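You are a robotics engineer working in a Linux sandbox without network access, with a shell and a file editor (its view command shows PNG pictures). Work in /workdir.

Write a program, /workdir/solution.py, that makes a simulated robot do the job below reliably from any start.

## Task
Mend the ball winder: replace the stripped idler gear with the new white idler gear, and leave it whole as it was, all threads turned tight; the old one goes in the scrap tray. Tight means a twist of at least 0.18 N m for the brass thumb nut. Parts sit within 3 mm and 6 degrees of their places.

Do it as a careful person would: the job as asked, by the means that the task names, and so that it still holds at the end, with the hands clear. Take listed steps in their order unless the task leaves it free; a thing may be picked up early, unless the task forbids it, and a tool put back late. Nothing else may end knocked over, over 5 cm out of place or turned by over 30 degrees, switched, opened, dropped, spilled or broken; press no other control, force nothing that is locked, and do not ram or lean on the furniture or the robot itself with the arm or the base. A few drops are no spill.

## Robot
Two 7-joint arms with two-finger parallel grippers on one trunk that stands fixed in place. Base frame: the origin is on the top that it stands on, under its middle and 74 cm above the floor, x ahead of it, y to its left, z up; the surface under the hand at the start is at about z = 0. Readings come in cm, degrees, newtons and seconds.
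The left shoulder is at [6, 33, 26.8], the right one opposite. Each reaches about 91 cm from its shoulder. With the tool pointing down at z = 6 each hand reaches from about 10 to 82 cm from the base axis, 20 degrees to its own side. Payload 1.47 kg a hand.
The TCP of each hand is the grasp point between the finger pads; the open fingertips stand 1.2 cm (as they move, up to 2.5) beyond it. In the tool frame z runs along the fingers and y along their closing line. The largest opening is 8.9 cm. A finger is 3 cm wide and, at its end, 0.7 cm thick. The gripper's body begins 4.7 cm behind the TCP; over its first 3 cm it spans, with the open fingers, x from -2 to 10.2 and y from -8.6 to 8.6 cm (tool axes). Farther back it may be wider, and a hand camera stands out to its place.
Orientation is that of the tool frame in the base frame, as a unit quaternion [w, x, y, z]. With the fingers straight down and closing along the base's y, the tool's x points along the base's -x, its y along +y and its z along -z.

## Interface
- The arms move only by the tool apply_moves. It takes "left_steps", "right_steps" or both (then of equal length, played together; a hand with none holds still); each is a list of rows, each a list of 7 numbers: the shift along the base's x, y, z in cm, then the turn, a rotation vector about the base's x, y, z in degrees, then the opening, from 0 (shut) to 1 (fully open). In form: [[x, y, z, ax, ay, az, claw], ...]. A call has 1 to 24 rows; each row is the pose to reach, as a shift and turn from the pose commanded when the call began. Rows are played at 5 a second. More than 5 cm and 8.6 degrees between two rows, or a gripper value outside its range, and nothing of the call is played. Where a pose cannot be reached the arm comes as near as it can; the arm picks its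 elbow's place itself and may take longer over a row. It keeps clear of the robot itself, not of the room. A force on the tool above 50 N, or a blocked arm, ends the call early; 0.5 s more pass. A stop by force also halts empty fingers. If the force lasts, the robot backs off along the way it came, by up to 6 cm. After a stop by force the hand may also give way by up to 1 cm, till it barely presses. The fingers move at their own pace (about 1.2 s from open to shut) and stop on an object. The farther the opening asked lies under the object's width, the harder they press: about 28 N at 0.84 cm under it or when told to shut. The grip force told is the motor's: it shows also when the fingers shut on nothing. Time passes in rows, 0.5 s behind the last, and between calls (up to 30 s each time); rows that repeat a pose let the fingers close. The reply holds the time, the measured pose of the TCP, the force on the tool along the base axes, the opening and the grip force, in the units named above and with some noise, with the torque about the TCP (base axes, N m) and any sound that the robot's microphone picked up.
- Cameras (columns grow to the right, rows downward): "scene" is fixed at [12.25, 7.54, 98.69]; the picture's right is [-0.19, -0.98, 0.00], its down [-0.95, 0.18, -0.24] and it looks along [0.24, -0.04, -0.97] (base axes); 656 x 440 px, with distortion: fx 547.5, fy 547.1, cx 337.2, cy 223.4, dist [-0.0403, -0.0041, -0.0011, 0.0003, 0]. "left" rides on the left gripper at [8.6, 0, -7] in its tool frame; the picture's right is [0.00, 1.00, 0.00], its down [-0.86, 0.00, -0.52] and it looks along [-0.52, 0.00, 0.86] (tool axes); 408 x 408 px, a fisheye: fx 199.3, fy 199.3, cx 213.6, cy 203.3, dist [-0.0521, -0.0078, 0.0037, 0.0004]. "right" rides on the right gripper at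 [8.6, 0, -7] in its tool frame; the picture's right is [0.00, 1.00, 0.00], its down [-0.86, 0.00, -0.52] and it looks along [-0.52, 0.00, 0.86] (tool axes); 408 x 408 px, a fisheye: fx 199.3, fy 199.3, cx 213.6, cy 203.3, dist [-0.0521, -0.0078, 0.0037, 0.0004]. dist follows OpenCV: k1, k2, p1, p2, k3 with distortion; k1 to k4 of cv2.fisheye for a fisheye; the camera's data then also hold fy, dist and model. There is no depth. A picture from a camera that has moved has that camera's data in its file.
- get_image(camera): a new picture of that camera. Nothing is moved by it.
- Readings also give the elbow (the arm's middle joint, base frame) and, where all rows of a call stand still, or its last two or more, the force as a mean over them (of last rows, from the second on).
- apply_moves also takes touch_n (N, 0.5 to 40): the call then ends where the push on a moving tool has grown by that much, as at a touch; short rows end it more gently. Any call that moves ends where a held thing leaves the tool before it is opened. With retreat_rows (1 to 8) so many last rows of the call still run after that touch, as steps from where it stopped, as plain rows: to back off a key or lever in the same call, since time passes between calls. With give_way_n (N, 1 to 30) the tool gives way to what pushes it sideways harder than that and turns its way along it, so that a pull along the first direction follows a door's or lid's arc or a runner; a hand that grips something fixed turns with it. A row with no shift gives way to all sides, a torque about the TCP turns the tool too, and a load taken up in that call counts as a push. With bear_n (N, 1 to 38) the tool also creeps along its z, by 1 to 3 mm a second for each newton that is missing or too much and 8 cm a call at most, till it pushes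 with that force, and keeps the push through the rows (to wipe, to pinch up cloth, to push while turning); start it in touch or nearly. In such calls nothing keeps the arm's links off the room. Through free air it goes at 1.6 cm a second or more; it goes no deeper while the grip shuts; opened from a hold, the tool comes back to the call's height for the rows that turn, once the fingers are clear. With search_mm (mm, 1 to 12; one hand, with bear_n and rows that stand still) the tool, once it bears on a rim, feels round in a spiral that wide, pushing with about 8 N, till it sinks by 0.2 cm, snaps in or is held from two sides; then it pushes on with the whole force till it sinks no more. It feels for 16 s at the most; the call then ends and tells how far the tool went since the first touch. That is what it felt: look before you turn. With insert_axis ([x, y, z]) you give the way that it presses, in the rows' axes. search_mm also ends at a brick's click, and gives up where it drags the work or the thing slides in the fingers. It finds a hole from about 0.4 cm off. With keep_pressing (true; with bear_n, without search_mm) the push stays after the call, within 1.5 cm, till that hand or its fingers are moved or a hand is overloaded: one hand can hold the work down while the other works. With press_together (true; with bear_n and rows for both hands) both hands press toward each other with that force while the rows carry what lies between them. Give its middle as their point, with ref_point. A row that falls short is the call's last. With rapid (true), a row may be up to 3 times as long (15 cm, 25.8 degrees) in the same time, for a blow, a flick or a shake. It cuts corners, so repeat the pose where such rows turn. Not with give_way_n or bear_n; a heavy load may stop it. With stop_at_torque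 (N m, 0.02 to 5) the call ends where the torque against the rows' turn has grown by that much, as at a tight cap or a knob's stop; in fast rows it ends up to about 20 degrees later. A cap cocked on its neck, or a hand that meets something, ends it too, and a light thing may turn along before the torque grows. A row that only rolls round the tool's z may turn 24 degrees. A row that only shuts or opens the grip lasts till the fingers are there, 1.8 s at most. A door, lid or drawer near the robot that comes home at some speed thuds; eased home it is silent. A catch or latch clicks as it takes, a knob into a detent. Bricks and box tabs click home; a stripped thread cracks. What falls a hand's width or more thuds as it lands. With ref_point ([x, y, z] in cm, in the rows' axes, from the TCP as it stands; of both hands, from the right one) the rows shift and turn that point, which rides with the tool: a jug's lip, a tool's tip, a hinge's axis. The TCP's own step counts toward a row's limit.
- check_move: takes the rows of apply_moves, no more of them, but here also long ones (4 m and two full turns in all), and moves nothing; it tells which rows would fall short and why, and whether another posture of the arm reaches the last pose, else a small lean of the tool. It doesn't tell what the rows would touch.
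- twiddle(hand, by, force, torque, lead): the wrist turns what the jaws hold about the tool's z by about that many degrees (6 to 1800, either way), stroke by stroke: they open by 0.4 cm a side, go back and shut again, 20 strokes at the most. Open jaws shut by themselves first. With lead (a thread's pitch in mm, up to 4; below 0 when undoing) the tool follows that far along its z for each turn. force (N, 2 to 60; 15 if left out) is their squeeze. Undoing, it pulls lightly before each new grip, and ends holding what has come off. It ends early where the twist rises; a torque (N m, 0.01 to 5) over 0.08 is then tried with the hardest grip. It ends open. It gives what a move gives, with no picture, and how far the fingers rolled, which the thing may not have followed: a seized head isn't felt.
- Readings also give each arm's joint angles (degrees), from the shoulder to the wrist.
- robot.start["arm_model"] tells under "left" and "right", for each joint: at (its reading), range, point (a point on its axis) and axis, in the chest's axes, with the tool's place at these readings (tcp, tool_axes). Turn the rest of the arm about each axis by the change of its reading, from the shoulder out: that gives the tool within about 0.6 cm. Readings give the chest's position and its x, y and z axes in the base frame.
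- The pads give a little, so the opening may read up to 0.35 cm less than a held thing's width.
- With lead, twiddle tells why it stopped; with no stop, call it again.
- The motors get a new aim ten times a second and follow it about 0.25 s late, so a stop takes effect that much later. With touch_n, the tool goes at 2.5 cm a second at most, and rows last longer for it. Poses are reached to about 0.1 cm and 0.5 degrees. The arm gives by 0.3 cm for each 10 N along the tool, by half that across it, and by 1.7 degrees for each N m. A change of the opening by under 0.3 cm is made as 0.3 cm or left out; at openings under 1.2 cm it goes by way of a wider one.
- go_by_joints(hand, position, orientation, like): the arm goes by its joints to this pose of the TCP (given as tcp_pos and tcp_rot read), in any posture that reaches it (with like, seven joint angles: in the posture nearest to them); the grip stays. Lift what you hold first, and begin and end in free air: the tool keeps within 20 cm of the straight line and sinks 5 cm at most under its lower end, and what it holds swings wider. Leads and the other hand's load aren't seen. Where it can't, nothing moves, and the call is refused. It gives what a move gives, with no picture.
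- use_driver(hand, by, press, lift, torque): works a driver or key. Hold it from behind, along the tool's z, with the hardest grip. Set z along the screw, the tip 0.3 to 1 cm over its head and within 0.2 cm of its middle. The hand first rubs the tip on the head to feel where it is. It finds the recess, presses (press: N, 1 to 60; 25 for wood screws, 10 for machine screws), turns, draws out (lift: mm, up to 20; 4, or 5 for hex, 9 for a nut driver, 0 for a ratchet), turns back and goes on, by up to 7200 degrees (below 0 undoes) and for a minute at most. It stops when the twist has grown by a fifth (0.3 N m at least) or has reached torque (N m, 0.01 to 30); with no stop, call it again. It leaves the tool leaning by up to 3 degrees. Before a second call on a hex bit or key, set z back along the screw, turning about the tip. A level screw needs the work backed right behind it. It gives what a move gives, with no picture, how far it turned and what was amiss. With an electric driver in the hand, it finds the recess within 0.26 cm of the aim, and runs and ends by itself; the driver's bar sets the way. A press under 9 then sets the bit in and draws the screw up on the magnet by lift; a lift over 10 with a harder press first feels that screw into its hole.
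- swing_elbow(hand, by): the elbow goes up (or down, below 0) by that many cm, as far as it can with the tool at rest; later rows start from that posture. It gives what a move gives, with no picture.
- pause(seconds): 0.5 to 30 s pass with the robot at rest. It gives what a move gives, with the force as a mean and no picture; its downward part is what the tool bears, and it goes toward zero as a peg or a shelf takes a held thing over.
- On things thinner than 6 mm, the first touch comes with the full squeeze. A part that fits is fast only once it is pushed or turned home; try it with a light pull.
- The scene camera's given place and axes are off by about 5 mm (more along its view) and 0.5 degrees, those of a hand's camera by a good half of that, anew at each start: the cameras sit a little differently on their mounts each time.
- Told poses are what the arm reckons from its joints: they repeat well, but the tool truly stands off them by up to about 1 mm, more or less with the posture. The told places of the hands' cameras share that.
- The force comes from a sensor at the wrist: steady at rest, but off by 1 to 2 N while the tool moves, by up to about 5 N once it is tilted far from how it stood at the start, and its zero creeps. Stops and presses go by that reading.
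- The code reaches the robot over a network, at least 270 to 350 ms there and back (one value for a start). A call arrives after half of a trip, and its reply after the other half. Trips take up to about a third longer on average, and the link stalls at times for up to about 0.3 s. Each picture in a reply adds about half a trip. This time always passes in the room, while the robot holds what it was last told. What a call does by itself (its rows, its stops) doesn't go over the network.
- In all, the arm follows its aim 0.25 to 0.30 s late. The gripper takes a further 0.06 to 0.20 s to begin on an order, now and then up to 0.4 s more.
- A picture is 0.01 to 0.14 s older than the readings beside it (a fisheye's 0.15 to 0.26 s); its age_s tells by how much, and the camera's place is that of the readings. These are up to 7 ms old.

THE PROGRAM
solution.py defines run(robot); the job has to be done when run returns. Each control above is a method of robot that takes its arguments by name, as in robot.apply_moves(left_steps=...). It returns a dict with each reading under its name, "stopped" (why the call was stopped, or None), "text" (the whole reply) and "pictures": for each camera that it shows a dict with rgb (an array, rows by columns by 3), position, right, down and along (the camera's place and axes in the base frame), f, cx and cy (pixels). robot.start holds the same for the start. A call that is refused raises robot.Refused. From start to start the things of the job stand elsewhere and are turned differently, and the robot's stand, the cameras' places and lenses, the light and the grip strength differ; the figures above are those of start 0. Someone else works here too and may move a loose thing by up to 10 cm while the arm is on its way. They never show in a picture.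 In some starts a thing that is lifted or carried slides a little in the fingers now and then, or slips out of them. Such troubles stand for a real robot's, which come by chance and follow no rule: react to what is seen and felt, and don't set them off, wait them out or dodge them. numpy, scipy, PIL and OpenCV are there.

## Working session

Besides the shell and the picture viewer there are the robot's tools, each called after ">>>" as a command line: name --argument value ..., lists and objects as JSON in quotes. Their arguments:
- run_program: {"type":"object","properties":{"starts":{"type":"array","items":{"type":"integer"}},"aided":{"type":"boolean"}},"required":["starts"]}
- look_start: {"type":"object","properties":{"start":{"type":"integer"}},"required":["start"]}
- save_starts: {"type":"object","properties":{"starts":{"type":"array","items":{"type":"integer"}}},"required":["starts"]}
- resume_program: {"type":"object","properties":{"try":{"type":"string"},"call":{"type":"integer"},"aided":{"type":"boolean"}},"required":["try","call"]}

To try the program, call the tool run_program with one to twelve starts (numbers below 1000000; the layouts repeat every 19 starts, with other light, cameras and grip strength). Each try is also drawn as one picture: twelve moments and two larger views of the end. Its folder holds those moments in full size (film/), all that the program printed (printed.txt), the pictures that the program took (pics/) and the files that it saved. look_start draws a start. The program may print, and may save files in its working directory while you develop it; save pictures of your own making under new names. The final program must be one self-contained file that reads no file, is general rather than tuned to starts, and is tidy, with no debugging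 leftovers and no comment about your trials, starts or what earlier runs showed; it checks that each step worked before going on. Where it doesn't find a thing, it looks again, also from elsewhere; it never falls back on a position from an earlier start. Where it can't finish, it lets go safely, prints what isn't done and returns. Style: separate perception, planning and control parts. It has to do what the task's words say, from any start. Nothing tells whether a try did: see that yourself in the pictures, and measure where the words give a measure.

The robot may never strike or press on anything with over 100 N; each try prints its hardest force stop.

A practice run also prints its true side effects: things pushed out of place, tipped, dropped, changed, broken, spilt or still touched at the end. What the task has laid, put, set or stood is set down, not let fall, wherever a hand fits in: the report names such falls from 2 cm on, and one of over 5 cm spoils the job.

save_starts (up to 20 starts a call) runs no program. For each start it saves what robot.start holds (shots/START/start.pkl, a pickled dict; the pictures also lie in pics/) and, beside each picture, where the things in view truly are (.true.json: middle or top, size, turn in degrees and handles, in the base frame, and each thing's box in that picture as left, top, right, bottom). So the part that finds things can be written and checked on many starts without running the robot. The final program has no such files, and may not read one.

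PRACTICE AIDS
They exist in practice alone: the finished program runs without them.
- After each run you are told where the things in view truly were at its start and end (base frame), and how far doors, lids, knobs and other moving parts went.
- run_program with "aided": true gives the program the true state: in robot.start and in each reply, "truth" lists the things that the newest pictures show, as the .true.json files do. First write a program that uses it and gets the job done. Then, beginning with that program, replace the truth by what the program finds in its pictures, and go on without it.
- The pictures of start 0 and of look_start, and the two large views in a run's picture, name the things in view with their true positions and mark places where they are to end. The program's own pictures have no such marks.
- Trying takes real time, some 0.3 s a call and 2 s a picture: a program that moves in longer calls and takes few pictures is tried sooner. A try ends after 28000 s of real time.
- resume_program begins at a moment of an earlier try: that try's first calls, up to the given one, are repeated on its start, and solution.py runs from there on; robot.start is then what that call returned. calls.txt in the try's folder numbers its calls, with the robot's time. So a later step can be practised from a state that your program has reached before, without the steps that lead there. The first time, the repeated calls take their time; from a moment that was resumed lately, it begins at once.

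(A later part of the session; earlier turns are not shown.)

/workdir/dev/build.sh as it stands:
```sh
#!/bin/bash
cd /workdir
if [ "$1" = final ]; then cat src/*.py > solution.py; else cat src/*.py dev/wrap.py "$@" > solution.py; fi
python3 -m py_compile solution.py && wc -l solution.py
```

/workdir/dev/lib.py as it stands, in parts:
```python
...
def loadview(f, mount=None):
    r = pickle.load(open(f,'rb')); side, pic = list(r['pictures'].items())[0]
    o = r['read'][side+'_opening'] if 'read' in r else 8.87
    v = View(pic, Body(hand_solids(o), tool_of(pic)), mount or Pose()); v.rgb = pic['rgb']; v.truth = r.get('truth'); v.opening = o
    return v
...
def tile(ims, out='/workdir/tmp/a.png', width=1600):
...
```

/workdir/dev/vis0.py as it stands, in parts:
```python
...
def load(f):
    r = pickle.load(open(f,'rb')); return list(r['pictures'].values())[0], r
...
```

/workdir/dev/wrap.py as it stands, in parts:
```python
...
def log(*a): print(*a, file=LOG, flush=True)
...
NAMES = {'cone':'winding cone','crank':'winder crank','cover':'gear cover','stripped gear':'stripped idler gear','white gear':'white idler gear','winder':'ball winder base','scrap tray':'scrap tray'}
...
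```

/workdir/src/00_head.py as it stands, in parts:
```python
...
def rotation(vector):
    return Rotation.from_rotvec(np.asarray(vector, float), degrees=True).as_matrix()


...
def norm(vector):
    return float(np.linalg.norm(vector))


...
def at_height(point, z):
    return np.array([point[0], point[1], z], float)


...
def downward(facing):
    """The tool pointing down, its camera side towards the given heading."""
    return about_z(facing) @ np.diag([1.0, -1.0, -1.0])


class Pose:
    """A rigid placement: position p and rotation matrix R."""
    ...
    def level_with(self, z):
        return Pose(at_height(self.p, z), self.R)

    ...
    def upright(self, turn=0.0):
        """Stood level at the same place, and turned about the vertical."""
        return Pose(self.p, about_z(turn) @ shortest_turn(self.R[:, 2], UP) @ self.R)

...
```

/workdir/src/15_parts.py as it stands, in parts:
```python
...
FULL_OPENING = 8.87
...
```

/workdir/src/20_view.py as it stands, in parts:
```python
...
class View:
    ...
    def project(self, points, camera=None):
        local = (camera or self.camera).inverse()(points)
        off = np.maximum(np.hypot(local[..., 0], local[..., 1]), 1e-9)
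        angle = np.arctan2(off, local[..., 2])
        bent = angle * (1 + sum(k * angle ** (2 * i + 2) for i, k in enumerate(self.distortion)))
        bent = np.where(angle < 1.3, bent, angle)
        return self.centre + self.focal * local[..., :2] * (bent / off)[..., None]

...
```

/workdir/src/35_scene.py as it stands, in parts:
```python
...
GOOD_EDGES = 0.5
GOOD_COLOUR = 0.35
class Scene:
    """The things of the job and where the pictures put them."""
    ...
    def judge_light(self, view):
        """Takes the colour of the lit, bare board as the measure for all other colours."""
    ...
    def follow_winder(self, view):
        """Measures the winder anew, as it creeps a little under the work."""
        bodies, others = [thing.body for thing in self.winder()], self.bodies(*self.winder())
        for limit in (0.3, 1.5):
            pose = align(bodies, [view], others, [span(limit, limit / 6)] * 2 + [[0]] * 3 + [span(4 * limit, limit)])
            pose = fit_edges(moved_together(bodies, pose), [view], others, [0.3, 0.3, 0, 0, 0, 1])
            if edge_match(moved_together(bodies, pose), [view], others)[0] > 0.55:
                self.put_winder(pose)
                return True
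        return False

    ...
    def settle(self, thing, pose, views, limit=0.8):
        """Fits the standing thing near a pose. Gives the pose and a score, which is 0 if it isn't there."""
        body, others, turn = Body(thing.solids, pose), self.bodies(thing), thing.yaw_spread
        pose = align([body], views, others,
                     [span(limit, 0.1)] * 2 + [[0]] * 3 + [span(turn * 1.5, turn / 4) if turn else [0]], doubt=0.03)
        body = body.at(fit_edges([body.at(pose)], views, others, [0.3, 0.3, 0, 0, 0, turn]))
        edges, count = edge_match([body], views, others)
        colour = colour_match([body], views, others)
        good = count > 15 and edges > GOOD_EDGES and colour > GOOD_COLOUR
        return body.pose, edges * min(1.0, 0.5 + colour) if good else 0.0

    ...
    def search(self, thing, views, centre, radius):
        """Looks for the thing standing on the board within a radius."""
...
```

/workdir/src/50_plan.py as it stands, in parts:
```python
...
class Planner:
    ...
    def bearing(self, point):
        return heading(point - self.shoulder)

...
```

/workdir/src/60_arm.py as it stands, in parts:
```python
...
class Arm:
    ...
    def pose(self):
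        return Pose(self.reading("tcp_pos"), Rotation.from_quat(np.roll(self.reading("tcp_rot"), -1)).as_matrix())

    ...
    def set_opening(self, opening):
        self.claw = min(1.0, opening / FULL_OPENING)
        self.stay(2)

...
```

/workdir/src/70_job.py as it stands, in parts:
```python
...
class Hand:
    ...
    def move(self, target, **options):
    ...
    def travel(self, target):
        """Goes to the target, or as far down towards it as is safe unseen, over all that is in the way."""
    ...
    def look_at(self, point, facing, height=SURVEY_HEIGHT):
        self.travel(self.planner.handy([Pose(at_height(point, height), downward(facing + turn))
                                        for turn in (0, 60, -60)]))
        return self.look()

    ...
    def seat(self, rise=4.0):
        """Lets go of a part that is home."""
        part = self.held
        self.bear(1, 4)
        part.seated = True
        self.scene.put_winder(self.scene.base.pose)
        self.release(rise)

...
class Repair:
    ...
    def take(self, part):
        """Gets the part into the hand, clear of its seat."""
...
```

```bash
cd /workdir && sed -n '/== fitting the nut at the cone/,/== fitting the cone/p' runs/015_start20/log.txt | grep -v settle | tail -n +14 | cut -c1-330 | sed 's/the commanded pose.*//; s/  */ /g' | awk 'NR<=12 || NR>=38'
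```

```text
#341 t=671 4 [0. 0. 5.72 0. 0. 0. 0. ] p=[ 45.47 -44.06 10.38] h=88.9 tl=[-0.33 -0.32] F=[ 0.1 0.1 -0.8] T=-0.01 o=2.55 j7=-104 
#342 t=673 4 [-10.2 5.94 -0.01 -0.18 -0.3 30.06 0. ] p=[ 35.26 -38.13 10.3 ] h=118.8 tl=[ 0.38 -0.49] F=[ 0.1 -0.3 -0.8] T=0.00 o=2.55 j7=-122 
#343 picture
 slide [-0.01 -0. -0.06] [0. 0. 0.]
 slide_in_hand nut at the cone -> [ 35.16 -38.15 7.49] err=[-0.05 -0.05 -0.01] dyaw=0.0 tilt=0.2/0 cpu=0.0
 follow_winder winder -> True [ 35.38 -27.85 0.9 ] err=[-0.12 -0.05 -0.05] dyaw=-0.4 tilt=0.0/0 cpu=0.2
 winder e=0.68/850
#344 t=675 2 [ 0.15 0.12 0. -0.06 0.16 10.08 0. ] p=[ 35.4 -38.03 10.34] h=128.8 tl=[ 0.42 -0.45] F=[ 0. 0. -0.8] T=-0.01 o=2.55 j7=-131 
#345 t=676 1 [ 0.01 0.02 -0.33 -0.04 0.12 0.75 0. ] {'touch_n': 3.0} p=[ 35.38 -38.02 10.01] h=129.6 tl=[ 0.06 -0.41] F=[-0.2 -0.5 -0.5] T=-0.01 o=2.55 j7=-131 
#346 picture
 slide [ 0.02 0.03 -0.03] [0. 0. 0.]
 slide_in_hand nut at the cone -> [ 35.28 -38.03 7.17] err=[-0.01 -0.13 -0.03] dyaw=0.0 tilt=0.3/0 cpu=0.0
#370 t=729 2 [0. 0. 0. 0. 0. 0. 0.] p=[ 35.45 -38.14 8.43] h=110.0 tl=[-0.07 -0.09] F=[ 0.7 0.3 -0.2] T=0.00 o=2.55 j7=-112 
#371 t=732 11 [ -0. -0. -0.07 -0.3 -0.43 -262.9 0. ] {'stop_at_torque': 0.1} p=[ 35.49 -38.09 8.35] h=-152.9 tl=[0.03 0.36] F=[ 0.2 0. -0.1] T=0.03 o=2.55 j7=131 
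#372 t=734 2 [0. 0. 0. 0. 0. 0. 0.41] p=[ 35.47 -38.08 8.31] h=-152.8 tl=[0.03 0.36] F=[ 0.1 0.1 -0.3] T=0.00 o=3.63 j7=131 
#373 t=737 11 [ -0. -0. 0. -0.14 -1.66 262.64 0.41] p=[ 35.46 -38.08 8.32] h=110.4 tl=[-0.18 0.54] F=[ 0. 0.1 -0.3] T=0.01 o=3.63 j7=-114 
#374 t=738 1 [ 0.02 -0.04 0. -0.54 -0.18 0. 0.41] p=[ 35.54 -38.13 8.3 ] h=110.0 tl=[-0.13 -0.19] F=[ 0. 0. -0.2] T=-0.01 o=3.63 j7=-112 
#375 t=740 2 [0. 0. 0. 0. 0. 0. 0.] p=[ 35.49 -38.14 8.31] h=110.0 tl=[-0.13 -0.19] F=[-2. -0.8 0. ] T=0.01 o=2.59 j7=-112 
#376 t=743 11 [ -0. -0. -0.07 -0.6 -0.86 -262.9 0. ] {'stop_at_torque': 0.1} p=[ 35.52 -38.08 8.21] h=-153.1 tl=[-0.28 0.17] F=[ 0.9 3.1 -0.2] T=0.02 o=2.59 j7=132 
#377 t=745 2 [0. 0. 0. 0. 0. 0. 0.41] p=[ 35.42 -38.15 8.24] h=-153.1 tl=[-0.28 0.17] F=[-0.1 0. -0.2] T=0.00 o=3.55 j7=132 
#378 t=748 12 [ 0. -0. 0. 1.27 -0.78 263.55 0.41] p=[ 35.43 -38.1 8.28] h=110.7 tl=[-0.45 -0.25] F=[-0.1 0.1 -0.2] T=0.00 o=3.55 j7=-113 
#379 t=750 1 [ 0.05 -0.02 -0.03 0.25 -0.45 0. 0.41] p=[ 35.52 -38.18 8.25] h=110.5 tl=[-0.22 0.29] F=[ 0. 0.2 -0.1] T=0.00 o=3.55 j7=-114 
#380 t=752 2 [0. 0. 0. 0. 0. 0. 0.] p=[ 35.48 -38.18 8.24] h=110.5 tl=[-0.28 0.2 ] F=[-1.3 -0.5 0. ] T=0.00 o=2.55 j7=-114 
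#381 t=755 11 [ -0. 0. -0.07 -1.3 0.9 -262.9 0. ] {'stop_at_torque': 0.1} p=[ 35.54 -38.07 8.15] h=-152.5 tl=[-0.42 0.25] F=[ 0.5 2.9 -0.1] T=0.03 o=2.55 j7=132 
#382 t=756 2 [0. 0. 0. 0. 0. 0. 0.41] p=[ 35.53 -38.17 8.17] h=-152.1 tl=[-0.31 0.28] F=[ 0. 0. -0.2] T=0.00 o=3.63 j7=131 
#383 t=760 11 [ 0. -0. 0. 1.4 -1.28 262.74 0.41] p=[ 35.52 -38.16 8.14] h=110.6 tl=[-0.15 0.38] F=[0. 0.1 0. ] T=0.00 o=3.63 j7=-114 
#384 t=761 1 [-0.04 0.04 0.04 -0.38 -0.15 -0. 0.41] p=[ 35.52 -38.15 8.23] h=110.2 tl=[-0.15 0.38] F=[-0.1 0. -0.1] T=0.00 o=3.63 j7=-114 
#385 t=790 twiddle {'hand': 'right', 'by': 540, 'force': 20, 'torque': 0.27, 'lead': 1.0} p=[ 35.47 -38.12 8.05] h=-32.8 tl=[-0.08 0.14] F=[ 0. 0. -0.1] T=0.00 o=3.74 j7=21 fingers rolled: 376.0 | strokes: 4 | stopped: the twist at the wrist rose to the torque asked for
#386 t=792 2 [0. 0. 0. 0. 0. 0. 0.46] p=[ 35.47 -38.12 8.05] h=-32.8 tl=[-0.08 0.14] F=[-0.1 -0.1 -0.2] T=0.00 o=4.11 j7=21 
#387 t=793 4 [0. 0. 4. 0. 0. 0. 0.46] p=[ 35.44 -38.1 12.1 ] h=-32.9 tl=[-0.05 0.25] F=[ 0. 0. -0.2] T=0.00 o=4.11 j7=21 
== fitting the crank
#388 t=796 7 [-7.9 24.15 -0.1 -0.23 -0.11 31.77 0.54] p=[ 27.54 -13.93 11.93] h=-0.9 tl=[ 0.11 -0.23] F=[ 0.3 -0.2 0. ] T=0.00 o=4.81 j7=30 
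#389 picture
 confirm crank -> True [ 27.56 -14.01 0.9 ] err=[0.06 0.03 0. ] dyaw=-0.7 tilt=0.0/0 cpu=0.2
#390 t=797 1 [ 0.02 -0.08 0. 0.23 0.11 -0.8 0.54] p=[ 27.64 -14.02 11.93] h=-1.5 tl=[ 0. -0.] F=[-0.1 -0.1 -0.2] T=0.00 o=4.81 j7=30 
#391 t=802 17 [-0.08 0.01 -8.13 0. 0. -0.22 0.54] {'touch_n': 4.0} p=[ 27.53 -13.99 3.86] h=-1.9 tl=[-0.12 -0.11] F=[-0.2 -0.2 0. ] T=0.00 o=4.81 j7=34 
#392 picture
 confirm crank -> True [ 27.59 -14.02 0.9 ] err=[ 0.09 -0.02 0. ] dyaw=0.9 tilt=0.0/0 cpu=0.2
#393 t=803 1 [ 0.06 -0.03 -0.06 0.11 -0.11 1.8 0.54] p=[ 27.59 -14.06 3.74] h=-0.2 tl=[-0.11 -0.11] F=[-0.1 -0.1 -0.2] T=0.00 o=4.81 j7=32 
#394 t=805 2 [0. 0. 0. 0. 0. 0. 0.] p=[ 27.6 -14.06 3.75] h=-0.3 tl=[-0. -0.11] F=[ 0. -0.2 0.2] T=0.00 o=3.18 j7=32 
#395 picture
 confirm crank -> True [ 27.59 -14.04 0.9 ] err=[ 0.09 -0.03 0. ] dyaw=0.8 tilt=0.0/0 cpu=0.2
#396 t=808 4 [0. 0. 1. 0. 0. 0. 0.] {'touch_n': 13.0} p=[ 27.61 -14.06 4.77] h=-0.3 tl=[-0. -0.11] F=[-0.1 -0.1 -0.5] T=0.00 o=3.18 j7=31 
#397 t=810 5 [0. 0. 6.02 0. 0. 0. 0. ] p=[ 27.53 -14.09 10.8 ] h=-0.2 tl=[-0.34 0.34] F=[ 0. -0.1 -0.6] T=-0.01 o=3.18 j7=28 
#398 t=812 5 [ 7.9 -9.63 -0.01 -0.46 -0.34 -0.55 0. ] p=[ 35.42 -23.6 10.76] h=-0.6 tl=[ 0.23 -0. ] F=[ 0. -0.1 -0.5] T=-0.01 o=3.18 j7=13 
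#399 picture
 slide [-0.01 0.02 0.02] [-0. 0. 0.13]
 slide_in_hand crank -> [ 35.42 -23.56 7.93] err=[ 0.11 -0.05 0.02] dyaw=0.7 tilt=0.3/0 cpu=0.1
 follow_winder winder -> True [ 35.4 -27.9 0.9] err=[ 0. -0. -0.05] dyaw=-0.5 tilt=0.0/0 cpu=0.2
 winder e=0.72/1051
#400 t=814 1 [ 0.04 -0.14 0. -0.11 0.23 -0.44 0. ] p=[ 35.46 -23.72 10.75] h=-1.1 tl=[-0.12 -0.46] F=[ 0.1 0. -0.5] T=0.00 o=3.18 j7=14 
#401 t=815 1 [-0. -0.02 -0.42 0.34 -0.12 0.14 0. ] {'touch_n': 3.0} p=[ 35.46 -23.77 10.36] h=-1.1 tl=[ 0.23 -0. ] F=[ 0. 0. -0.3] T=0.00 o=3.18 j7=13 
#402 picture
 slide [-0.02 0. -0.01] [ 0. -0. -0.28]
 slide_in_hand crank -> [ 35.44 -23.72 7.52] err=[0.03 0. 0.01] dyaw=0.8 tilt=0.3/0 cpu=0.1
 follow_winder winder -> True [ 35.4 -27.9 0.9] err=[ 0. 0. -0.05] dyaw=-0.5 tilt=0.0/0 cpu=0.2
 winder e=0.72/1026
#403 t=817 1 [ 0.01 0.03 0. -0.11 0.23 0.46 0. ] p=[ 35.48 -23.76 10.37] h=-0.6 tl=[ 0.23 -0. ] F=[ 0. 0. -0.4] T=0.00 o=3.18 j7=13 
#404 t=821 16 [-0.01 0.02 -2.43 -0.11 0.23 -0.11 0. ] {'touch_n': 3.0} p=[ 35.54 -23.7 8.72] h=-0.6 tl=[-0.12 -0.34] F=[ 0.1 -0.1 0.5] T=0.00 o=3.18 j7=14 stopped in row 13 (right hand): the force on the tool changed by as much as was asked; 
#405 t=823 4 [0. 0. 0. 0. 0. 0. 0.] p=[ 35.54 -23.72 8.73] h=-0.5 tl=[-0. -0.34] F=[ 1.1 2.1 -0.2] T=-0.01 o=3.18 j7=14 
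#406 t=825 6 [0. 0. 0. 0. 0. 0. 0.] {'bear_n': 5, 'give_way_n': 1} p=[ 35.57 -23.71 8.71] h=-0.6 tl=[ 0.11 -0.34] F=[0.6 0.1 4.1] T=-0.01 o=3.18 j7=14 
#407 t=828 10 [0. 0. 0. 0. 0. 0. 0.] {'bear_n': 20, 'give_way_n': 2} p=[ 35.56 -23.7 8.58] h=-0.6 tl=[-0. -0.11] F=[-0.6 0.3 17.9] T=-0.01 o=3.18 j7=14 heard: snap
#408 t=830 4 [0. 0. 0. 0. 0. 0. 0.] {'bear_n': 1} p=[ 35.55 -23.7 8.58] h=-0.6 tl=[-0. -0.11] F=[6. 0.3 2.6] T=0.01 o=3.18 j7=14 
#409 t=832 2 [0. 0. 0. 0. 0. 0. 0.54] p=[ 35.55 -23.7 8.57] h=-0.6 tl=[-0. -0.11] F=[ 0. -0.2 0. ] T=0.00 o=4.81 j7=13 
#410 t=834 4 [0. 0. 4. 0. 0. 0. 0.54] p=[ 35.11 -23.84 12.26] h=-0.6 tl=[-0.69 -0.23] F=[-0.1 0. -0.4] T=-0.01 o=4.81 j7=13 
== fitting the cone
```

```bash
cd /workdir && python3 - <<'E'
import re,glob,collections
import numpy as np
for f in sorted(glob.glob('runs/015_*/log.txt')):
    step=None; L=open(f).read().split('\n'); out=[]
    for i,l in enumerate(L):
        if l.startswith('=='): step=l[3:]
        if re.match(r'#\d+ picture',l): pic=l.split()[0]
        m=re.search(r'(confirm|search) (white gear|scrap tray) -> (\w+)',l)
        if m:
            j=i-1; c=[]
            while 'settle '+m[2] in L[j]:
                q=re.search(r'e=([\d.]+)/(\d+) c=([\d.]+) s=([\d.]+)',L[j]); c.append((float(q[1]),float(q[3]))); j-=1
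            c.sort(reverse=True)
            if not c or c[0][0]<0.68 or m[3]=='False': out.append(f'{step[:14]} {m[1][0]} {m[2][:5]} {m[3][0]} {c[:2]}')
    print(f[9:16], '; '.join(out))
E
python3 - <<'E'
exec(open('/workdir/dev/lib.py').read())
import re
def pics(run, pat):
    L=open(f'/workdir/runs/{run}/log.txt').read().split('\n'); out=[]
    for i,l in enumerate(L):
        if re.match(r'#\d+ picture',l): pic=int(l.split()[0][1:])
        if re.search(pat,l): out.append((pic,l.strip()))
    return out
for run in ['015_start19','015_start20']:
    for n,l in pics(run, r'settle nut.*s=0.00')[:4]: print(run,n,l)
E
```

```text
start19 finding the tr s scrap T [(0.62, 0.96), (0.43, 0.77)]
start20 
start21 
start22 finding the tr s scrap T [(0.66, 0.88), (0.65, 0.92)]
start23 
start25 finding the tr s scrap T [(0.66, 0.91), (0.33, 0.76)]
start26 
start27 
015_start19 191 settle nut at the crank [25.32 20.2   0.9 ] e=0.93/75 c=0.31 s=0.00 moved=0.06
015_start19 191 settle nut at the crank [25.32 20.2   0.9 ] e=0.93/75 c=0.31 s=0.00 moved=0.05
015_start19 191 settle nut at the crank [24.79 20.15  0.9 ] e=0.54/75 c=0.29 s=0.00 moved=1.29
015_start19 211 settle nut at the crank [25.32 20.16  0.9 ] e=0.92/74 c=0.19 s=0.00 moved=0.05
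015_start20 202 settle nut at the cone [ 45.39 -44.11   0.9 ] e=0.56/85 c=0.00 s=0.00 moved=0.11
```

```bash
cd /workdir && python3 - <<'E'
exec(open('/workdir/dev/lib.py').read())
ims=[]
for f in ['runs/015_start19/p0211.pkl','runs/015_start20/p0202.pkl','runs/015_start21/p0424.pkl']:
    r=pickle.load(open('/workdir/'+f,'rb')); v=loadview('/workdir/'+f, Pose(*r['mount']))
    ims.append(cv2.resize(v.rgb,None,fx=1.3,fy=1.3,interpolation=cv2.INTER_CUBIC))
tile(ims)
E
```

```text
(no output)
```

View /workdir/tmp/a.png

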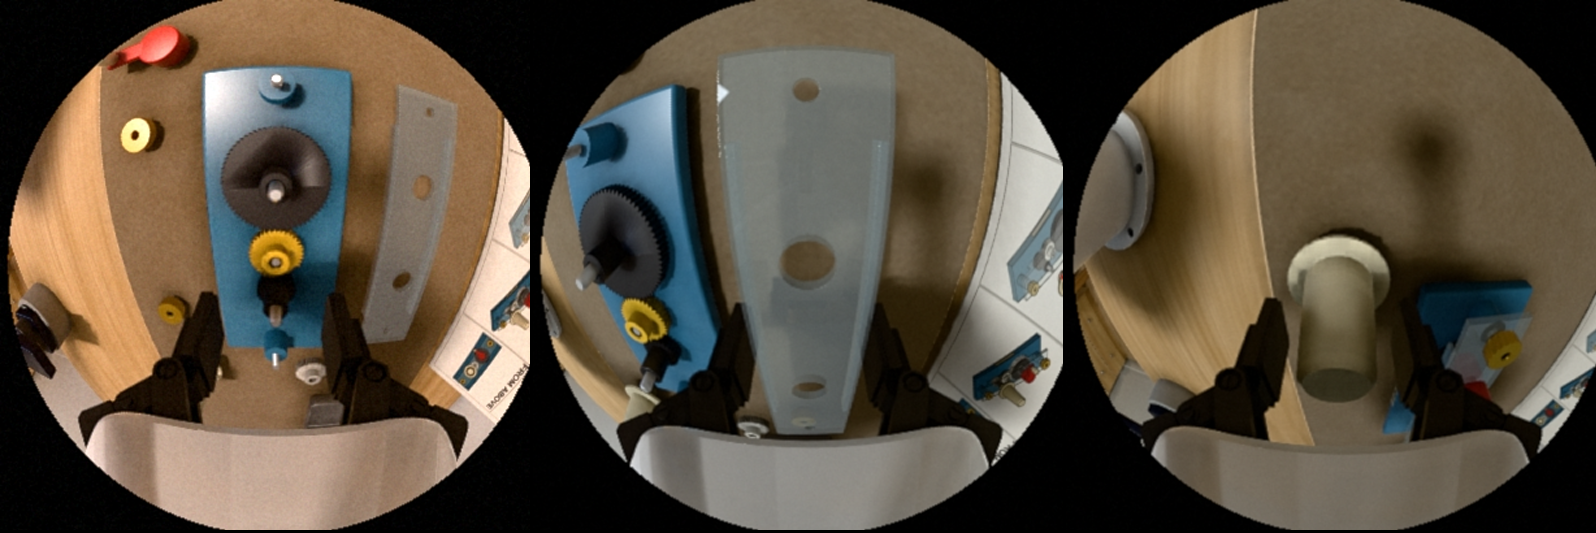

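```bash
cd /workdir && cat > dev/ed.py <<'E'
def sub(f, a, b, n=1):
    f = '/workdir/src/' + f; s = open(f).read(); assert a in s, (f, a); open(f, 'w').write(s.replace(a, b) if n == 0 else s.replace(a, b, n))
E
python3 - <<'E'
exec(open('dev/ed.py').read())
sub('35_scene.py', "[view], others)[0] > 0.55:", "[view], others)[0] > 0.43:")
sub('35_scene.py', "good = count > 15 and edges > GOOD_EDGES and colour > GOOD_COLOUR", "good = count > 15 and edges > GOOD_EDGES and colour > GOOD_COLOUR or count > 45 and edges > 0.8")
E
cat > dev/e_drop.py <<'E'

def drop_steps(self):
    scene = self.scene
    rng = np.random.default_rng(int(abs(self.robot.start['right_tcp_pos'][0]) * 1000 + abs(self.robot.start['left_tcp_pos'][1]) * 10))
    def drop(part):
        hand = self.hand; arm = hand.arm
        self.take(part)
        big = part in (scene.cone, scene.crank, scene.cover)
        base = scene.base.pose
        if part in (scene.cone, scene.crank):
            spot = base([rng.uniform(-10, 10), rng.uniform(7.5, 11) * (1 if part is scene.cone else -1), 0])
            if rng.random() < 0.25: spot = base([part.seat.p[0] + rng.uniform(-1, 1), rng.uniform(-4, 4), 0])
        elif part is scene.cover: spot = base([rng.uniform(-2, 2), rng.uniform(-7, 7), 0])
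        else: spot = base([rng.uniform(-13, 13), rng.uniform(-6, 6), 0])
        tilt = rng.uniform(0, 8) if (part is scene.cover or rng.random() < 0.35) else rng.uniform(15, 45)
        yaw = base.yaw + (rng.uniform(-15, 15) if part is scene.cover else rng.uniform(-180, -10))
        R = downward(yaw) @ rotation([0, tilt, 0])
        tool = Pose(at_height(spot, 4.2 + part.hold + rng.uniform(0, 3)), R)
        hand.travel(tool)
        hand.held = None; part.pose = arm.pose @ hand.grip
        log('DROP', part.name, part.pose.p, tilt)
        arm.set_opening(FULL_OPENING)
        hand.move(arm.pose.level_with(20))
        b = hand.planner.bearing(spot)
        for t in (-120, 0, 120): hand.look_at(spot, b + t)
        log('WIDE', part.name, PROXY.n)
        T = [t for t in PROXY.truth if t['name'] == NAMES.get(part.name, 'brass thumb nut') and 'centre' in t]
        T = [t for t in T if not any(o is not part and o.solids == part.solids and norm(o.pose.p[:2] - t['centre'][:2]) < 1.0 for o in scene.parts)]
        if not T: return
        t = min(T, key=lambda t: norm(t['centre'][:2] - spot[:2]))
        part.pose = Pose(at_height(t['centre'], t['foot_top_z'][0]), part.pose.upright().R)
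        for turn in (120, 0, -120): hand.look_at(part.pose.p, b + turn, max(11, t['foot_top_z'][1] + 6))
        log('NEAR', part.name, PROXY.n, t)
    def safe(part):
        try: drop(part)
        except Setback as e:
            log('!! failed', e); self.hand.held = None; self.hand.arm.set_opening(8); self.hand.move(self.hand.arm.pose.level_with(20))
    steps = [("finding the winder", self.find_winder, None), ("measuring the winder", self.survey, None),
             ("finding the white gear", self.find, scene.new_gear), ("finding the tray", self.find, scene.tray)]
    return steps + [('drop ' + p.name, safe, p) for p in (scene.cone, scene.crank, *scene.nuts, scene.cover, scene.new_gear)]
Repair.steps = drop_steps
E
dev/build.sh dev/e_drop.py
```

```text
1534 solution.py
```

>>> run_program --starts '[0,1,2,3,4,5,9,12]' --aided true

```text
start 0: the program ran to its end; ended at 551 s after 269 calls; force stops 0; side effects: none; picture: runs/016_start0/film.png
truly, at the start (base frame, cm): drive gear middle [35.5, 16.2, 4.2], turned -90.0 degrees; white idler gear middle [39.5, -5.3, 2.0], turned -89.0 degrees; gear cover middle [35.5, 12.0, 4.6], turned -90.0 degrees; brass thumb nut middle [35.5, 22.2, 6.2], turned -90.0 degrees; brass thumb nut middle [35.5, 1.8, 6.2], turned -90.0 degrees; winder crank middle [34.1, 16.2, 8.1], turned -90.0 degrees; winding cone middle [35.5, 7.8, 10.1], turned -90.0 degrees; stripped idler gear middle [35.5, 11.0, 3.7], turned -90.0 degrees; scrap tray top [44.5, -18.0, 1.3], turned -90.0 degrees; ball winder base middle [35.5, 12.0, 4.0], turned -90.0 degrees; brown project board middle [38.5, 12.0, 0.5], turned -90.0 degrees; scrap tray middle [44.5, -18.0, 1.9], turned -90.0 degrees; winder leaflet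 middle [67.5, 12.0, 13.3], turned -90.0 degrees
truly, at the end (base frame, cm): drive gear middle [35.5, 16.2, 4.2], turned -90.0 degrees; cone pinion middle [35.5, 7.8, 4.2], turned -90.0 degrees; white idler gear middle [38.7, 5.9, 3.9], turned -49.0 degrees; gear cover middle [42.5, 13.0, 4.3], turned -81.0 degrees; brass thumb nut middle [39.3, -2.7, 2.1], turned -91.0 degrees; brass thumb nut middle [42.0, 4.1, 1.7], turned -158.0 degrees; winder crank middle [45.0, 7.6, 3.3], turned 5.0 degrees; winding cone middle [26.5, 18.8, 3.3], turned -31.0 degrees; stripped idler gear middle [35.5, 11.0, 3.7], turned -90.0 degrees; scrap tray top [44.5, -18.0, 1.3], turned -90.0 degrees; ball winder base middle [35.5, 12.0, 4.0], turned -90.0 degrees; brown project board middle [38.5, 12.0, 0.5], turned -90.0 degrees; winder leaflet middle [67.5, 12.0, 13.3], turned -90.0 degrees; scrap tray middle [44.5, -18.0, 1.9], turned -90.0 degrees; yellow jumper middle [36.2, 73.6, 2.8], its own corners (two of the hem, then the upper outer ends) [[45.9, 72.3, 1.0], [27.7, 64.6, 0.8], [31.6, 72.0, 0.8], [35.7, 79.0, 0.9]], the middle of its top edge [37.7, 66.8, 0.6], 20% lying open; canvas basket middle [36.0, 73.4, 3.5], turned -90.0 degrees
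The winder is mended.
time 550.9 calls 269

start 1: the program ran to its end; ended at 545 s after 260 calls; force stops 0; side effects: none; picture: runs/016_start1/film.png
truly, at the start (base frame, cm): drive gear middle [35.5, -23.8, 4.2], turned -90.0 degrees; cone pinion middle [35.5, -32.2, 4.2], turned -90.0 degrees; white idler gear middle [39.5, -48.2, 2.0], turned 156.0 degrees; gear cover middle [35.5, -28.0, 4.6], turned -90.0 degrees; brass thumb nut middle [35.5, -17.8, 6.2], turned -90.0 degrees; brass thumb nut middle [35.5, -38.2, 6.2], turned -90.0 degrees; winder crank middle [34.1, -23.8, 8.1], turned -90.0 degrees; winding cone middle [35.5, -32.2, 10.1], turned -90.0 degrees; stripped idler gear middle [35.5, -29.0, 3.7], turned -90.0 degrees; scrap tray top [44.5, -58.0, 1.3], turned -90.0 degrees; scrap tray middle [44.5, -58.0, 1.9], turned -90.0 degrees; ball winder base middle [35.5, -28.0, 4.0], turned -90.0 degrees; brown project board middle [38.5, -28.0, 0.5], turned -90.0 degrees; winder leaflet middle [67.5, -28.0, 13.3], turned -90.0 degrees
truly, at the end (base frame, cm): drive gear middle [35.5, -23.9, 4.2], turned -90.0 degrees; cone pinion middle [35.5, -32.3, 4.2], turned -90.0 degrees; white idler gear middle [47.9, -36.5, 2.0], turned -169.0 degrees; gear cover middle [35.5, -28.1, 4.6], turned -90.0 degrees; brass thumb nut middle [24.8, -16.1, 1.7], turned -60.0 degrees; brass thumb nut middle [47.3, -30.4, 1.7], turned -57.0 degrees; winder crank middle [49.7, -27.7, 2.2], turned 139.0 degrees; winding cone middle [20.6, -30.6, 2.8], turned -56.0 degrees; stripped idler gear middle [35.5, -29.1, 3.7], turned -90.0 degrees; scrap tray top [44.5, -58.0, 1.3], turned -90.0 degrees; winder leaflet middle [67.5, -28.0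, 13.3], turned -90.0 degrees; ball winder base middle [35.5, -28.1, 4.0], turned -90.0 degrees; brown project board middle [38.5, -28.0, 0.5], turned -90.0 degrees; scrap tray middle [44.5, -58.0, 1.9], turned -90.0 degrees; yellow jumper middle [36.2, 33.6, 2.8], its own corners (two of the hem, then the upper outer ends) [[45.9, 32.3, 1.0], [27.7, 24.6, 0.8], [31.6, 32.0, 0.8], [35.7, 39.0, 0.9]], the middle of its top edge [37.7, 26.8, 0.6], 20% lying open; canvas basket middle [36.0, 33.4, 3.5], turned -90.0 degrees
The winder is mended.
time 544.7 calls 260

start 2: the program ran to its end; ended at 536 s after 267 calls; force stops 0; side effects: none; picture: runs/016_start2/film.png
truly, at the start (base frame, cm): drive gear middle [35.5, 16.2, 4.2], turned -90.0 degrees; cone pinion middle [35.5, 7.8, 4.2], turned -90.0 degrees; white idler gear middle [36.9, -9.0, 2.0], turned 178.0 degrees; gear cover middle [35.5, 12.0, 4.6], turned -90.0 degrees; brass thumb nut middle [35.5, 22.2, 6.2], turned -90.0 degrees; brass thumb nut middle [35.5, 1.8, 6.2], turned -90.0 degrees; winder crank middle [34.1, 16.2, 8.1], turned -90.0 degrees; winding cone middle [35.5, 7.8, 10.1], turned -90.0 degrees; stripped idler gear middle [35.5, 11.0, 3.7], turned -90.0 degrees; scrap tray top [44.5, -18.0, 1.3], turned -90.0 degrees; scrap tray middle [44.5, -18.0, 1.9], turned -90.0 degrees; ball winder base middle [35.5, 12.0, 4.0], turned -90.0 degrees; brown project board middle [38.5, 12.0, 0.5], turned -90.0 degrees; winder leaflet middle [67.5, 12.0, 13.3], turned -90.0 degrees
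truly, at the end (base frame, cm): drive gear middle [35.4, 16.2, 4.2], turned -92.0 degrees; cone pinion middle [35.4, 7.8, 4.2], turned -90.0 degrees; white idler gear middle [27.6, 28.0, 2.0], turned 109.0 degrees; gear cover middle [39.9, 13.0, 3.0], turned -87.0 degrees; brass thumb nut middle [43.5, 19.3, 2.1], turned -41.0 degrees; brass thumb nut middle [41.8, 18.6, 3.5], turned -95.0 degrees; winder crank middle [46.7, 16.1, 3.3], turned 1.0 degrees; winding cone middle [26.0, 5.4, 5.3], turned -126.0 degrees; stripped idler gear middle [35.4, 11.0, 3.7], turned -90.0 degrees; scrap tray top [44.5, -18.0, 1.3], turned -90.0 degrees; ball winder base middle [35.4, 12.0, 4.0], turned -90.0 degrees; brown project board middle [38.5, 12.0, 0.5], turned -90.0 degrees; yellow jumper middle [36.2, 73.6, 2.8], its own corners (two of the hem, then the upper outer ends) [[45.9, 72.3, 1.0], [27.7, 64.6, 0.8], [31.6, 72.0, 0.8], [35.7, 79.0, 0.9]], the middle of its top edge [37.7, 66.8, 0.6], 20% lying open; canvas basket middle [36.0, 73.4, 3.5], turned -90.0 degrees
The winder is mended.
time 536.0 calls 267

start 3: the program ran to its end; ended at 590 s after 298 calls; force stops 0; side effects: none; picture: runs/016_start3/film.png
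truly, at the start (base frame, cm): drive gear middle [35.5, -18.8, 4.2], turned -90.0 degrees; cone pinion middle [35.5, -27.2, 4.2], turned -90.0 degrees; white idler gear middle [45.3, -29.1, 2.0], turned 121.0 degrees; gear cover middle [35.5, -23.0, 4.6], turned -90.0 degrees; brass thumb nut middle [35.5, -12.8, 6.2], turned -90.0 degrees; brass thumb nut middle [35.5, -33.2, 6.2], turned -90.0 degrees; winder crank middle [34.1, -18.8, 8.1], turned -90.0 degrees; winding cone middle [35.5, -27.2, 10.1], turned -90.0 degrees; stripped idler gear middle [35.5, -24.0, 3.7], turned -90.0 degrees; scrap tray top [40.8, -46.0, 1.3], turned 176.0 degrees; scrap tray middle [40.8, -46.0, 1.9], turned 176.0 degrees; ball winder base middle [35.5, -23.0, 4.0], turned -90.0 degrees; brown project board middle [38.5, -23.0, 0.5], turned -90.0 degrees; winder leaflet middle [68.4, -25.4, 13.3], turned -90.0 degrees
truly, at the end (base frame, cm): drive gear middle [35.4, -18.8, 4.2], turned -90.0 degrees; cone pinion middle [35.3, -27.2, 4.2], turned -90.0 degrees; white idler gear middle [25.1, -30.1, 2.7], turned 155.0 degrees; gear cover middle [30.1, -21.4, 3.0], turned -96.0 degrees; brass thumb nut middle [41.6, -18.4, 2.0], turned 36.0 degrees; brass thumb nut middle [24.2, -17.6, 1.7], turned 146.0 degrees; winder crank middle [50.1, -21.7, 2.2], turned -34.0 degrees; winding cone middle [18.6, -14.1, 2.8], turned 49.0 degrees; stripped idler gear middle [35.3, -24.0, 3.7], turned -90.0 degrees; scrap tray top [40.8, -46.0, 1.3], turned 176.0 degrees; ball winder base middle [35.3, -23.0, 4.0], turned -90.0 degrees; brown project board middle [38.5, -23.0, 0.5], turned -90.0 degrees; scrap tray middle [40.8, -46.0, 1.9], turned 176.0 degrees; yellow jumper middle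 [36.2, 38.6, 2.8], its own corners (two of the hem, then the upper outer ends) [[45.9, 37.3, 1.0], [27.7, 29.6, 0.8], [31.6, 37.0, 0.8], [35.7, 44.0, 0.9]], the middle of its top edge [37.7, 31.8, 0.6], 20% lying open; canvas basket middle [36.0, 38.4, 3.5], turned -90.0 degrees
The winder is mended.
time 590.3 calls 298

start 4: the program ran to its end; ended at 638 s after 295 calls; force stops 0; side effects: none; picture: runs/016_start4/film.png
truly, at the start (base frame, cm): drive gear middle [35.5, -23.8, 4.2], turned -90.0 degrees; cone pinion middle [35.5, -32.2, 4.2], turned -90.0 degrees; white idler gear middle [42.4, -43.6, 2.0], turned -24.0 degrees; gear cover middle [35.5, -28.0, 4.6], turned -90.0 degrees; brass thumb nut middle [35.5, -17.8, 6.2], turned -90.0 degrees; brass thumb nut middle [35.5, -38.2, 6.2], turned -90.0 degrees; winder crank middle [34.1, -23.8, 8.1], turned -90.0 degrees; winding cone middle [35.5, -32.2, 10.1], turned -90.0 degrees; stripped idler gear middle [35.5, -29.0, 3.7], turned -90.0 degrees; scrap tray top [44.5, -58.0, 1.3], turned -90.0 degrees; scrap tray middle [44.5, -58.0, 1.9], turned -90.0 degrees; ball winder base middle [35.5, -28.0, 4.0], turned -90.0 degrees; brown project board middle [38.5, -28.0, 0.5], turned -90.0 degrees; winder leaflet middle [67.5, -28.0, 13.3], turned -90.0 degrees
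truly, at the end (base frame, cm): drive gear middle [35.3, -23.7, 4.2], turned -90.0 degrees; cone pinion middle [35.3, -32.1, 4.2], turned -90.0 degrees; white idler gear middle [42.4, -43.6, 2.0], turned -24.0 degrees; gear cover middle [39.1, -27.4, 3.1], turned -89.0 degrees; brass thumb nut middle [29.5, -22.8, 2.1], turned -92.0 degrees; brass thumb nut middle [43.0, -25.5, 1.7], turned 23.0 degrees; winder crank middle [50.7, -24.6, 2.2], turned 53.0 degrees; winding cone middle [51.5, -43.9, 3.2], turned 110.0 degrees; stripped idler gear middle [35.4, -28.9, 3.7], turned -90.0 degrees; scrap tray top [44.5, -58.0, 1.3], turned -90.0 degrees; scrap tray middle [44.5, -58.0, 1.9], turned -90.0 degrees; yellow jumper middle [36.2, 33.6, 2.8], its own corners (two of the hem, then the upper outer ends) [[45.9, 32.3, 1.0], [27.7, 24.6, 0.8], [31.6, 32.0, 0.8], [35.7, 39.1, 0.9]], the middle of its top edge [37.7, 26.8, 0.6], 20% lying open; canvas basket middle [36.0, 33.4, 3.5], turned -90.0 degrees; winder leaflet middle [67.5, -28.0, 13.3], turned -90.0 degrees; ball winder base middle [35.4, -27.9, 4.0], turned -90.0 degrees; brown project board middle [38.5, -27.9, 0.5], turned -90.0 degrees
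The winder is mended.
time 637.8 calls 295

start 5: the program ran to its end; ended at 550 s after 269 calls; force stops 0; side effects: none; picture: runs/016_start5/film.png
truly, at the start (base frame, cm): drive gear middle [35.5, 16.2, 4.2], turned -90.0 degrees; cone pinion middle [35.5, 7.8, 4.2], turned -90.0 degrees; white idler gear middle [45.3, 9.0, 2.0], turned -95.0 degrees; gear cover middle [35.5, 12.0, 4.6], turned -90.0 degrees; brass thumb nut middle [35.5, 22.2, 6.2], turned -90.0 degrees; brass thumb nut middle [35.5, 1.8, 6.2], turned -90.0 degrees; winder crank middle [34.1, 16.2, 8.1], turned -90.0 degrees; winding cone middle [35.5, 7.8, 10.1], turned -90.0 degrees; stripped idler gear middle [35.5, 11.0, 3.7], turned -90.0 degrees; scrap tray top [44.5, -18.0, 1.3], turned -90.0 degrees; ball winder base middle [35.5, 12.0, 4.0], turned -90.0 degrees; brown project board middle [38.5, 12.0, 0.5], turned -90.0 degrees; scrap tray middle [44.5, -18.0, 1.9], turned -90.0 degrees; winder leaflet middle [68.0, 7.1, 13.3], turned -90.0 degrees
truly, at the end (base frame, cm): drive gear middle [35.4, 16.2, 4.2], turned -90.0 degrees; cone pinion middle [35.4, 7.8, 4.2], turned -90.0 degrees; white idler gear middle [39.2, -3.0, 2.0], turned -156.0 degrees; gear cover middle [29.5, 11.6, 2.6], turned -86.0 degrees; brass thumb nut middle [37.3, -6.2, 1.7], turned 177.0 degrees; brass thumb nut middle [24.1, 20.3, 2.1], turned -79.0 degrees; winder crank middle [50.4, 11.0, 2.2], turned -143.0 degrees; winding cone middle [12.7, 0.6, 2.4], turned 174.0 degrees; stripped idler gear middle [35.4, 11.0, 3.7], turned -90.0 degrees; scrap tray top [44.5, -18.0, 1.3], turned -90.0 degrees; ball winder base middle [35.4, 12.0, 4.0], turned -90.0 degrees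; scrap tray middle [44.5, -18.0, 1.9], turned -90.0 degrees; brown project board middle [38.5, 12.0, 0.5], turned -90.0 degrees; winder leaflet middle [68.0, 7.1, 13.3], turned -90.0 degrees; yellow jumper middle [36.2, 73.6, 2.8], its own corners (two of the hem, then the upper outer ends) [[45.8, 72.3, 1.0], [27.7, 64.6, 0.8], [31.6, 72.0, 0.8], [35.7, 79.1, 0.9]], the middle of its top edge [37.6, 66.8, 0.6], 20% lying open; canvas basket middle [36.0, 73.4, 3.5], turned -90.0 degrees
The winder is mended.
time 550.1 calls 269

start 9: the program ran to its end; ended at 622 s after 295 calls; force stops 0; side effects: none; picture: runs/016_start9/film.png
truly, at the start (base frame, cm): drive gear middle [30.5, -28.8, 4.2], turned -90.0 degrees; cone pinion middle [30.5, -37.2, 4.2], turned -90.0 degrees; white idler gear middle [34.7, -49.5, 2.0], turned -71.0 degrees; gear cover middle [30.5, -33.0, 4.6], turned -90.0 degrees; brass thumb nut middle [30.5, -22.8, 6.2], turned -90.0 degrees; brass thumb nut middle [30.5, -43.2, 6.2], turned -90.0 degrees; winder crank middle [29.1, -28.8, 8.1], turned -90.0 degrees; winding cone middle [30.5, -37.2, 10.1], turned -90.0 degrees; stripped idler gear middle [30.5, -34.0, 3.7], turned -90.0 degrees; scrap tray top [32.4, -61.2, 1.3], turned -18.0 degrees; scrap tray middle [32.4, -61.2, 1.9], turned -18.0 degrees; ball winder base middle [30.5, -33.0, 4.0], turned -90.0 degrees; brown project board middle [33.5, -33.0, 0.5], turned -90.0 degrees; winder leaflet middle [62.5, -33.0, 13.3], turned -90.0 degrees; yellow jumper middle [31.2, 28.6, 2.8], its own corners (two of the hem, then the upper outer ends) [[40.9, 27.3, 1.0], [22.7, 19.6, 0.8], [26.6, 27.0, 0.8], [30.7, 34.1, 0.9]], the middle of its top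 edge [32.7, 21.8, 0.6], 20% lying open; canvas basket middle [31.0, 28.4, 3.5], turned -90.0 degrees
truly, at the end (base frame, cm): drive gear middle [30.5, -28.7, 4.2], turned -90.0 degrees; cone pinion middle [30.6, -37.1, 4.2], turned -90.0 degrees; white idler gear middle [36.5, -46.4, 2.0], turned 161.0 degrees; gear cover middle [37.6, -33.5, 3.0], turned -74.0 degrees; brass thumb nut middle [22.5, -37.1, 1.7], turned 106.0 degrees; brass thumb nut middle [33.3, -46.2, 2.0], turned 0.0 degrees; winder crank middle [42.0, -30.0, 3.3], turned -178.0 degrees; winding cone middle [19.6, -36.2, 3.3], turned 26.0 degrees; stripped idler gear middle [30.6, -33.9, 3.7], turned -90.0 degrees; scrap tray top [32.4, -61.2, 1.3], turned -18.0 degrees; ball winder base middle [30.5, -32.9, 4.0], turned -90.0 degrees; scrap tray middle [32.4, -61.2, 1.9], turned -18.0 degrees; brown project board middle [33.5, -33.0, 0.5], turned -90.0 degrees; winder leaflet middle [62.5, -33.0, 13.3], turned -90.0 degrees; yellow jumper middle [31.2, 28.6, 2.8], its own corners (two of the hem, then the upper outer ends) [[40.9, 27.3, 1.0], [22.7, 19.6, 0.8], [26.6, 27.0, 0.8], [30.7, 34.1, 0.9]], the middle of its top edge [32.7, 21.8, 0.6], 20% lying open; canvas basket middle [31.0, 28.4, 3.5], turned -90.0 degrees
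While drop cone: the hand cannot reach its aim
The winder is mended.
time 621.5 calls 295

start 12: the program ran to its end; ended at 565 s after 277 calls; force stops 0; side effects: none; picture: runs/016_start12/film.png
truly, at the start (base frame, cm): drive gear middle [35.5, -23.8, 4.2], turned -90.0 degrees; cone pinion middle [35.5, -32.2, 4.2], turned -90.0 degrees; white idler gear middle [33.1, -45.5, 2.0], turned 71.0 degrees; gear cover middle [35.5, -28.0, 4.6], turned -90.0 degrees; brass thumb nut middle [35.5, -17.8, 6.2], turned -90.0 degrees; brass thumb nut middle [35.5, -38.2, 6.2], turned -90.0 degrees; winder crank middle [34.1, -23.8, 8.1], turned -90.0 degrees; winding cone middle [35.5, -32.2, 10.1], turned -90.0 degrees; stripped idler gear middle [35.5, -29.0, 3.7], turned -90.0 degrees; scrap tray top [44.5, -58.0, 1.3], turned -90.0 degrees; scrap tray middle [44.5, -58.0, 1.9], turned -90.0 degrees; ball winder base middle [35.5, -28.0, 4.0], turned -90.0 degrees; brown project board middle [38.5, -28.0, 0.5], turned -90.0 degrees; winder leaflet middle [68.1, -28.8, 13.3], turned -89.0 degrees
truly, at the end (base frame, cm): drive gear middle [35.5, -23.7, 4.2], turned -90.0 degrees; cone pinion middle [35.4, -32.1, 4.2], turned -90.0 degrees; white idler gear middle [46.5, -30.0, 2.2], turned 86.0 degrees; gear cover middle [35.4, -27.9, 4.6], turned -90.0 degrees; brass thumb nut middle [44.1, -18.2, 1.7], turned -13.0 degrees; brass thumb nut middle [34.3, -16.6, 6.2], turned -88.0 degrees; winder crank middle [47.2, -39.2, 2.2], turned 41.0 degrees; winding cone middle [28.8, -28.7, 5.3], turned 175.0 degrees; stripped idler gear middle [35.4, -28.9, 3.7], turned -90.0 degrees; scrap tray top [44.5, -58.0, 1.3], turned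 -90.0 degrees; ball winder base middle [35.5, -27.9, 4.0], turned -90.0 degrees; brown project board middle [38.5, -28.0, 0.5], turned -90.0 degrees; winder leaflet middle [68.1, -28.8, 13.3], turned -89.0 degrees; yellow jumper middle [36.2, 33.6, 2.8], its own corners (two of the hem, then the upper outer ends) [[45.9, 32.3, 1.0], [27.7, 24.6, 0.8], [31.6, 32.0, 0.8], [35.7, 39.1, 0.9]], the middle of its top edge [37.7, 26.8, 0.6], 20% lying open; canvas basket middle [36.0, 33.4, 3.5], turned -90.0 degrees; scrap tray middle [44.5, -58.0, 1.9], turned -90.0 degrees
The winder is mended.
time 564.7 calls 277
```

```bash
cd /workdir && cat > dev/drops.py <<'E'
exec(open('/workdir/dev/lib.py').read())
import re
def cases():
    out=[]
    for run in sorted(glob.glob('/workdir/runs/016_*')):
        pics=[]; wide=None
        for l in open(run+'/log.txt'):
            if re.match(r'#\d+ picture',l): pics.append(f'{run}/p{int(l.split()[0][1:]):04d}.pkl')
            m=re.match(r'DROP (.*) \[(.*)\] (\S+)',l)
            if m: drop=np.array(m[2].split(),float); t0=float(m[3])
            if l.startswith('WIDE'): wide=pics[-3:]
            m=re.match(r'NEAR (.*) \d+ (\{.*)',l)
            if m: out.append(dict(run=run.split('_')[-1], name=m[1], truth=eval(m[2]), wide=wide, near=pics[-3:], drop=drop, t0=t0))
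    return out
def scene_of(f):
    r=pickle.load(open(f,'rb')); sc=Scene(); sc.mount=Pose(*r['mount'])
    for t in (sc.board, sc.base, sc.tray, *sc.parts):
        if t.name in r['belief']:
            p,R,s=r['belief'][t.name]; t.pose=Pose(p,R)
            if s is not None: t.seated=s
    return sc
def views_of(fs, sc):
    vs=[loadview(f, sc.mount) for f in fs]
    for v in vs: sc.judge_light(v)
    return vs
E
python3 - <<'E'
exec(open('/workdir/dev/drops.py').read())
C=cases(); print(C[0]['truth'])
import collections
D=collections.defaultdict(list)
for c in C: D[c['name'][:3]].append(f"{c['run'][5:]}:{c['t0']:.0f}->{c['truth'].get('tilt')}/z{c['truth']['foot_top_z'][0]}/d{norm(c['drop'][:2]-c['truth']['centre'][:2]):.0f}")
for k,v in D.items(): print(k, ' '.join(v))
ims=[]
for c in C:
    if c['run'] in ('start0','start2','start3','start12'):
        sc=scene_of(c['near'][0]); v=loadview(c['near'][1], sc.mount); u=v.project(np.array(c['truth']['centre'])).astype(int)
        h=130 if c['name']=='cover' else 65
        im=np.pad(v.rgb,((h,h),(h,h),(0,0)))[u[1]:u[1]+2*h,u[0]:u[0]+2*h]
        ims.append(cv2.resize(im,(260,260),interpolation=cv2.INTER_CUBIC))
tile(ims)
E
```

```text
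{'name': 'winding cone', 'centre': [26.5, 18.8, 3.3], 'size': [5.8, 5.8, 8.7], 'yaw': -31.0, 'tilt': 102, 'foot_top_z': [-1.6, 8.1]}
con 0:43->102/z-1.6/d9 2:25->0/z0.9/d1 3:43->110/z-1.4/d10 4:25->102/z-0.6/d6 5:43->102/z-1.5/d17
cra 0:37->0/z0.9/d1 1:5->90/z0.0/d4 12:24->90/z0.0/d8 2:41->0/z0.9/d1 3:42->23/z0.9/d1 4:6->90/z0.0/d7 5:4->153/z-1.4/d8 9:37->0/z0.9/d1
nut 0:2->90/z0.4/d7 0:42->0/z0.9/d1 1:0->0/z0.9/d8 1:1->180/z0.9/d10 12:22->180/z0.9/d4 12:15->0/z5.4/d0 2:34->90/z0.4/d3 2:22->0/z5.4/d0 3:6->47/z0.2/d2 3:24->0/z5.4/d0 4:5->90/z0.4/d1 4:44->0/z0.9/d0 5:30->180/z0.9/d5 5:18->0/z5.4/d0 9:4->180/z0.9/d4 9:6->142/z0.6/d3
cov 0:0->6/z2.3/d1 2:5->32/z0.9/d0 3:2->32/z0.9/d0 4:0->32/z0.9/d0 5:7->20/z0.9/d0 9:7->32/z0.9/d2
whi 0:23->127/z1.6/d2 1:27->0/z0.9/d10 12:2->129/z-0.2/d6 2:30->0/z0.9/d10 3:45->31/z0.7/d5 5:26->0/z0.9/d2 9:26->0/z0.9/d0
```

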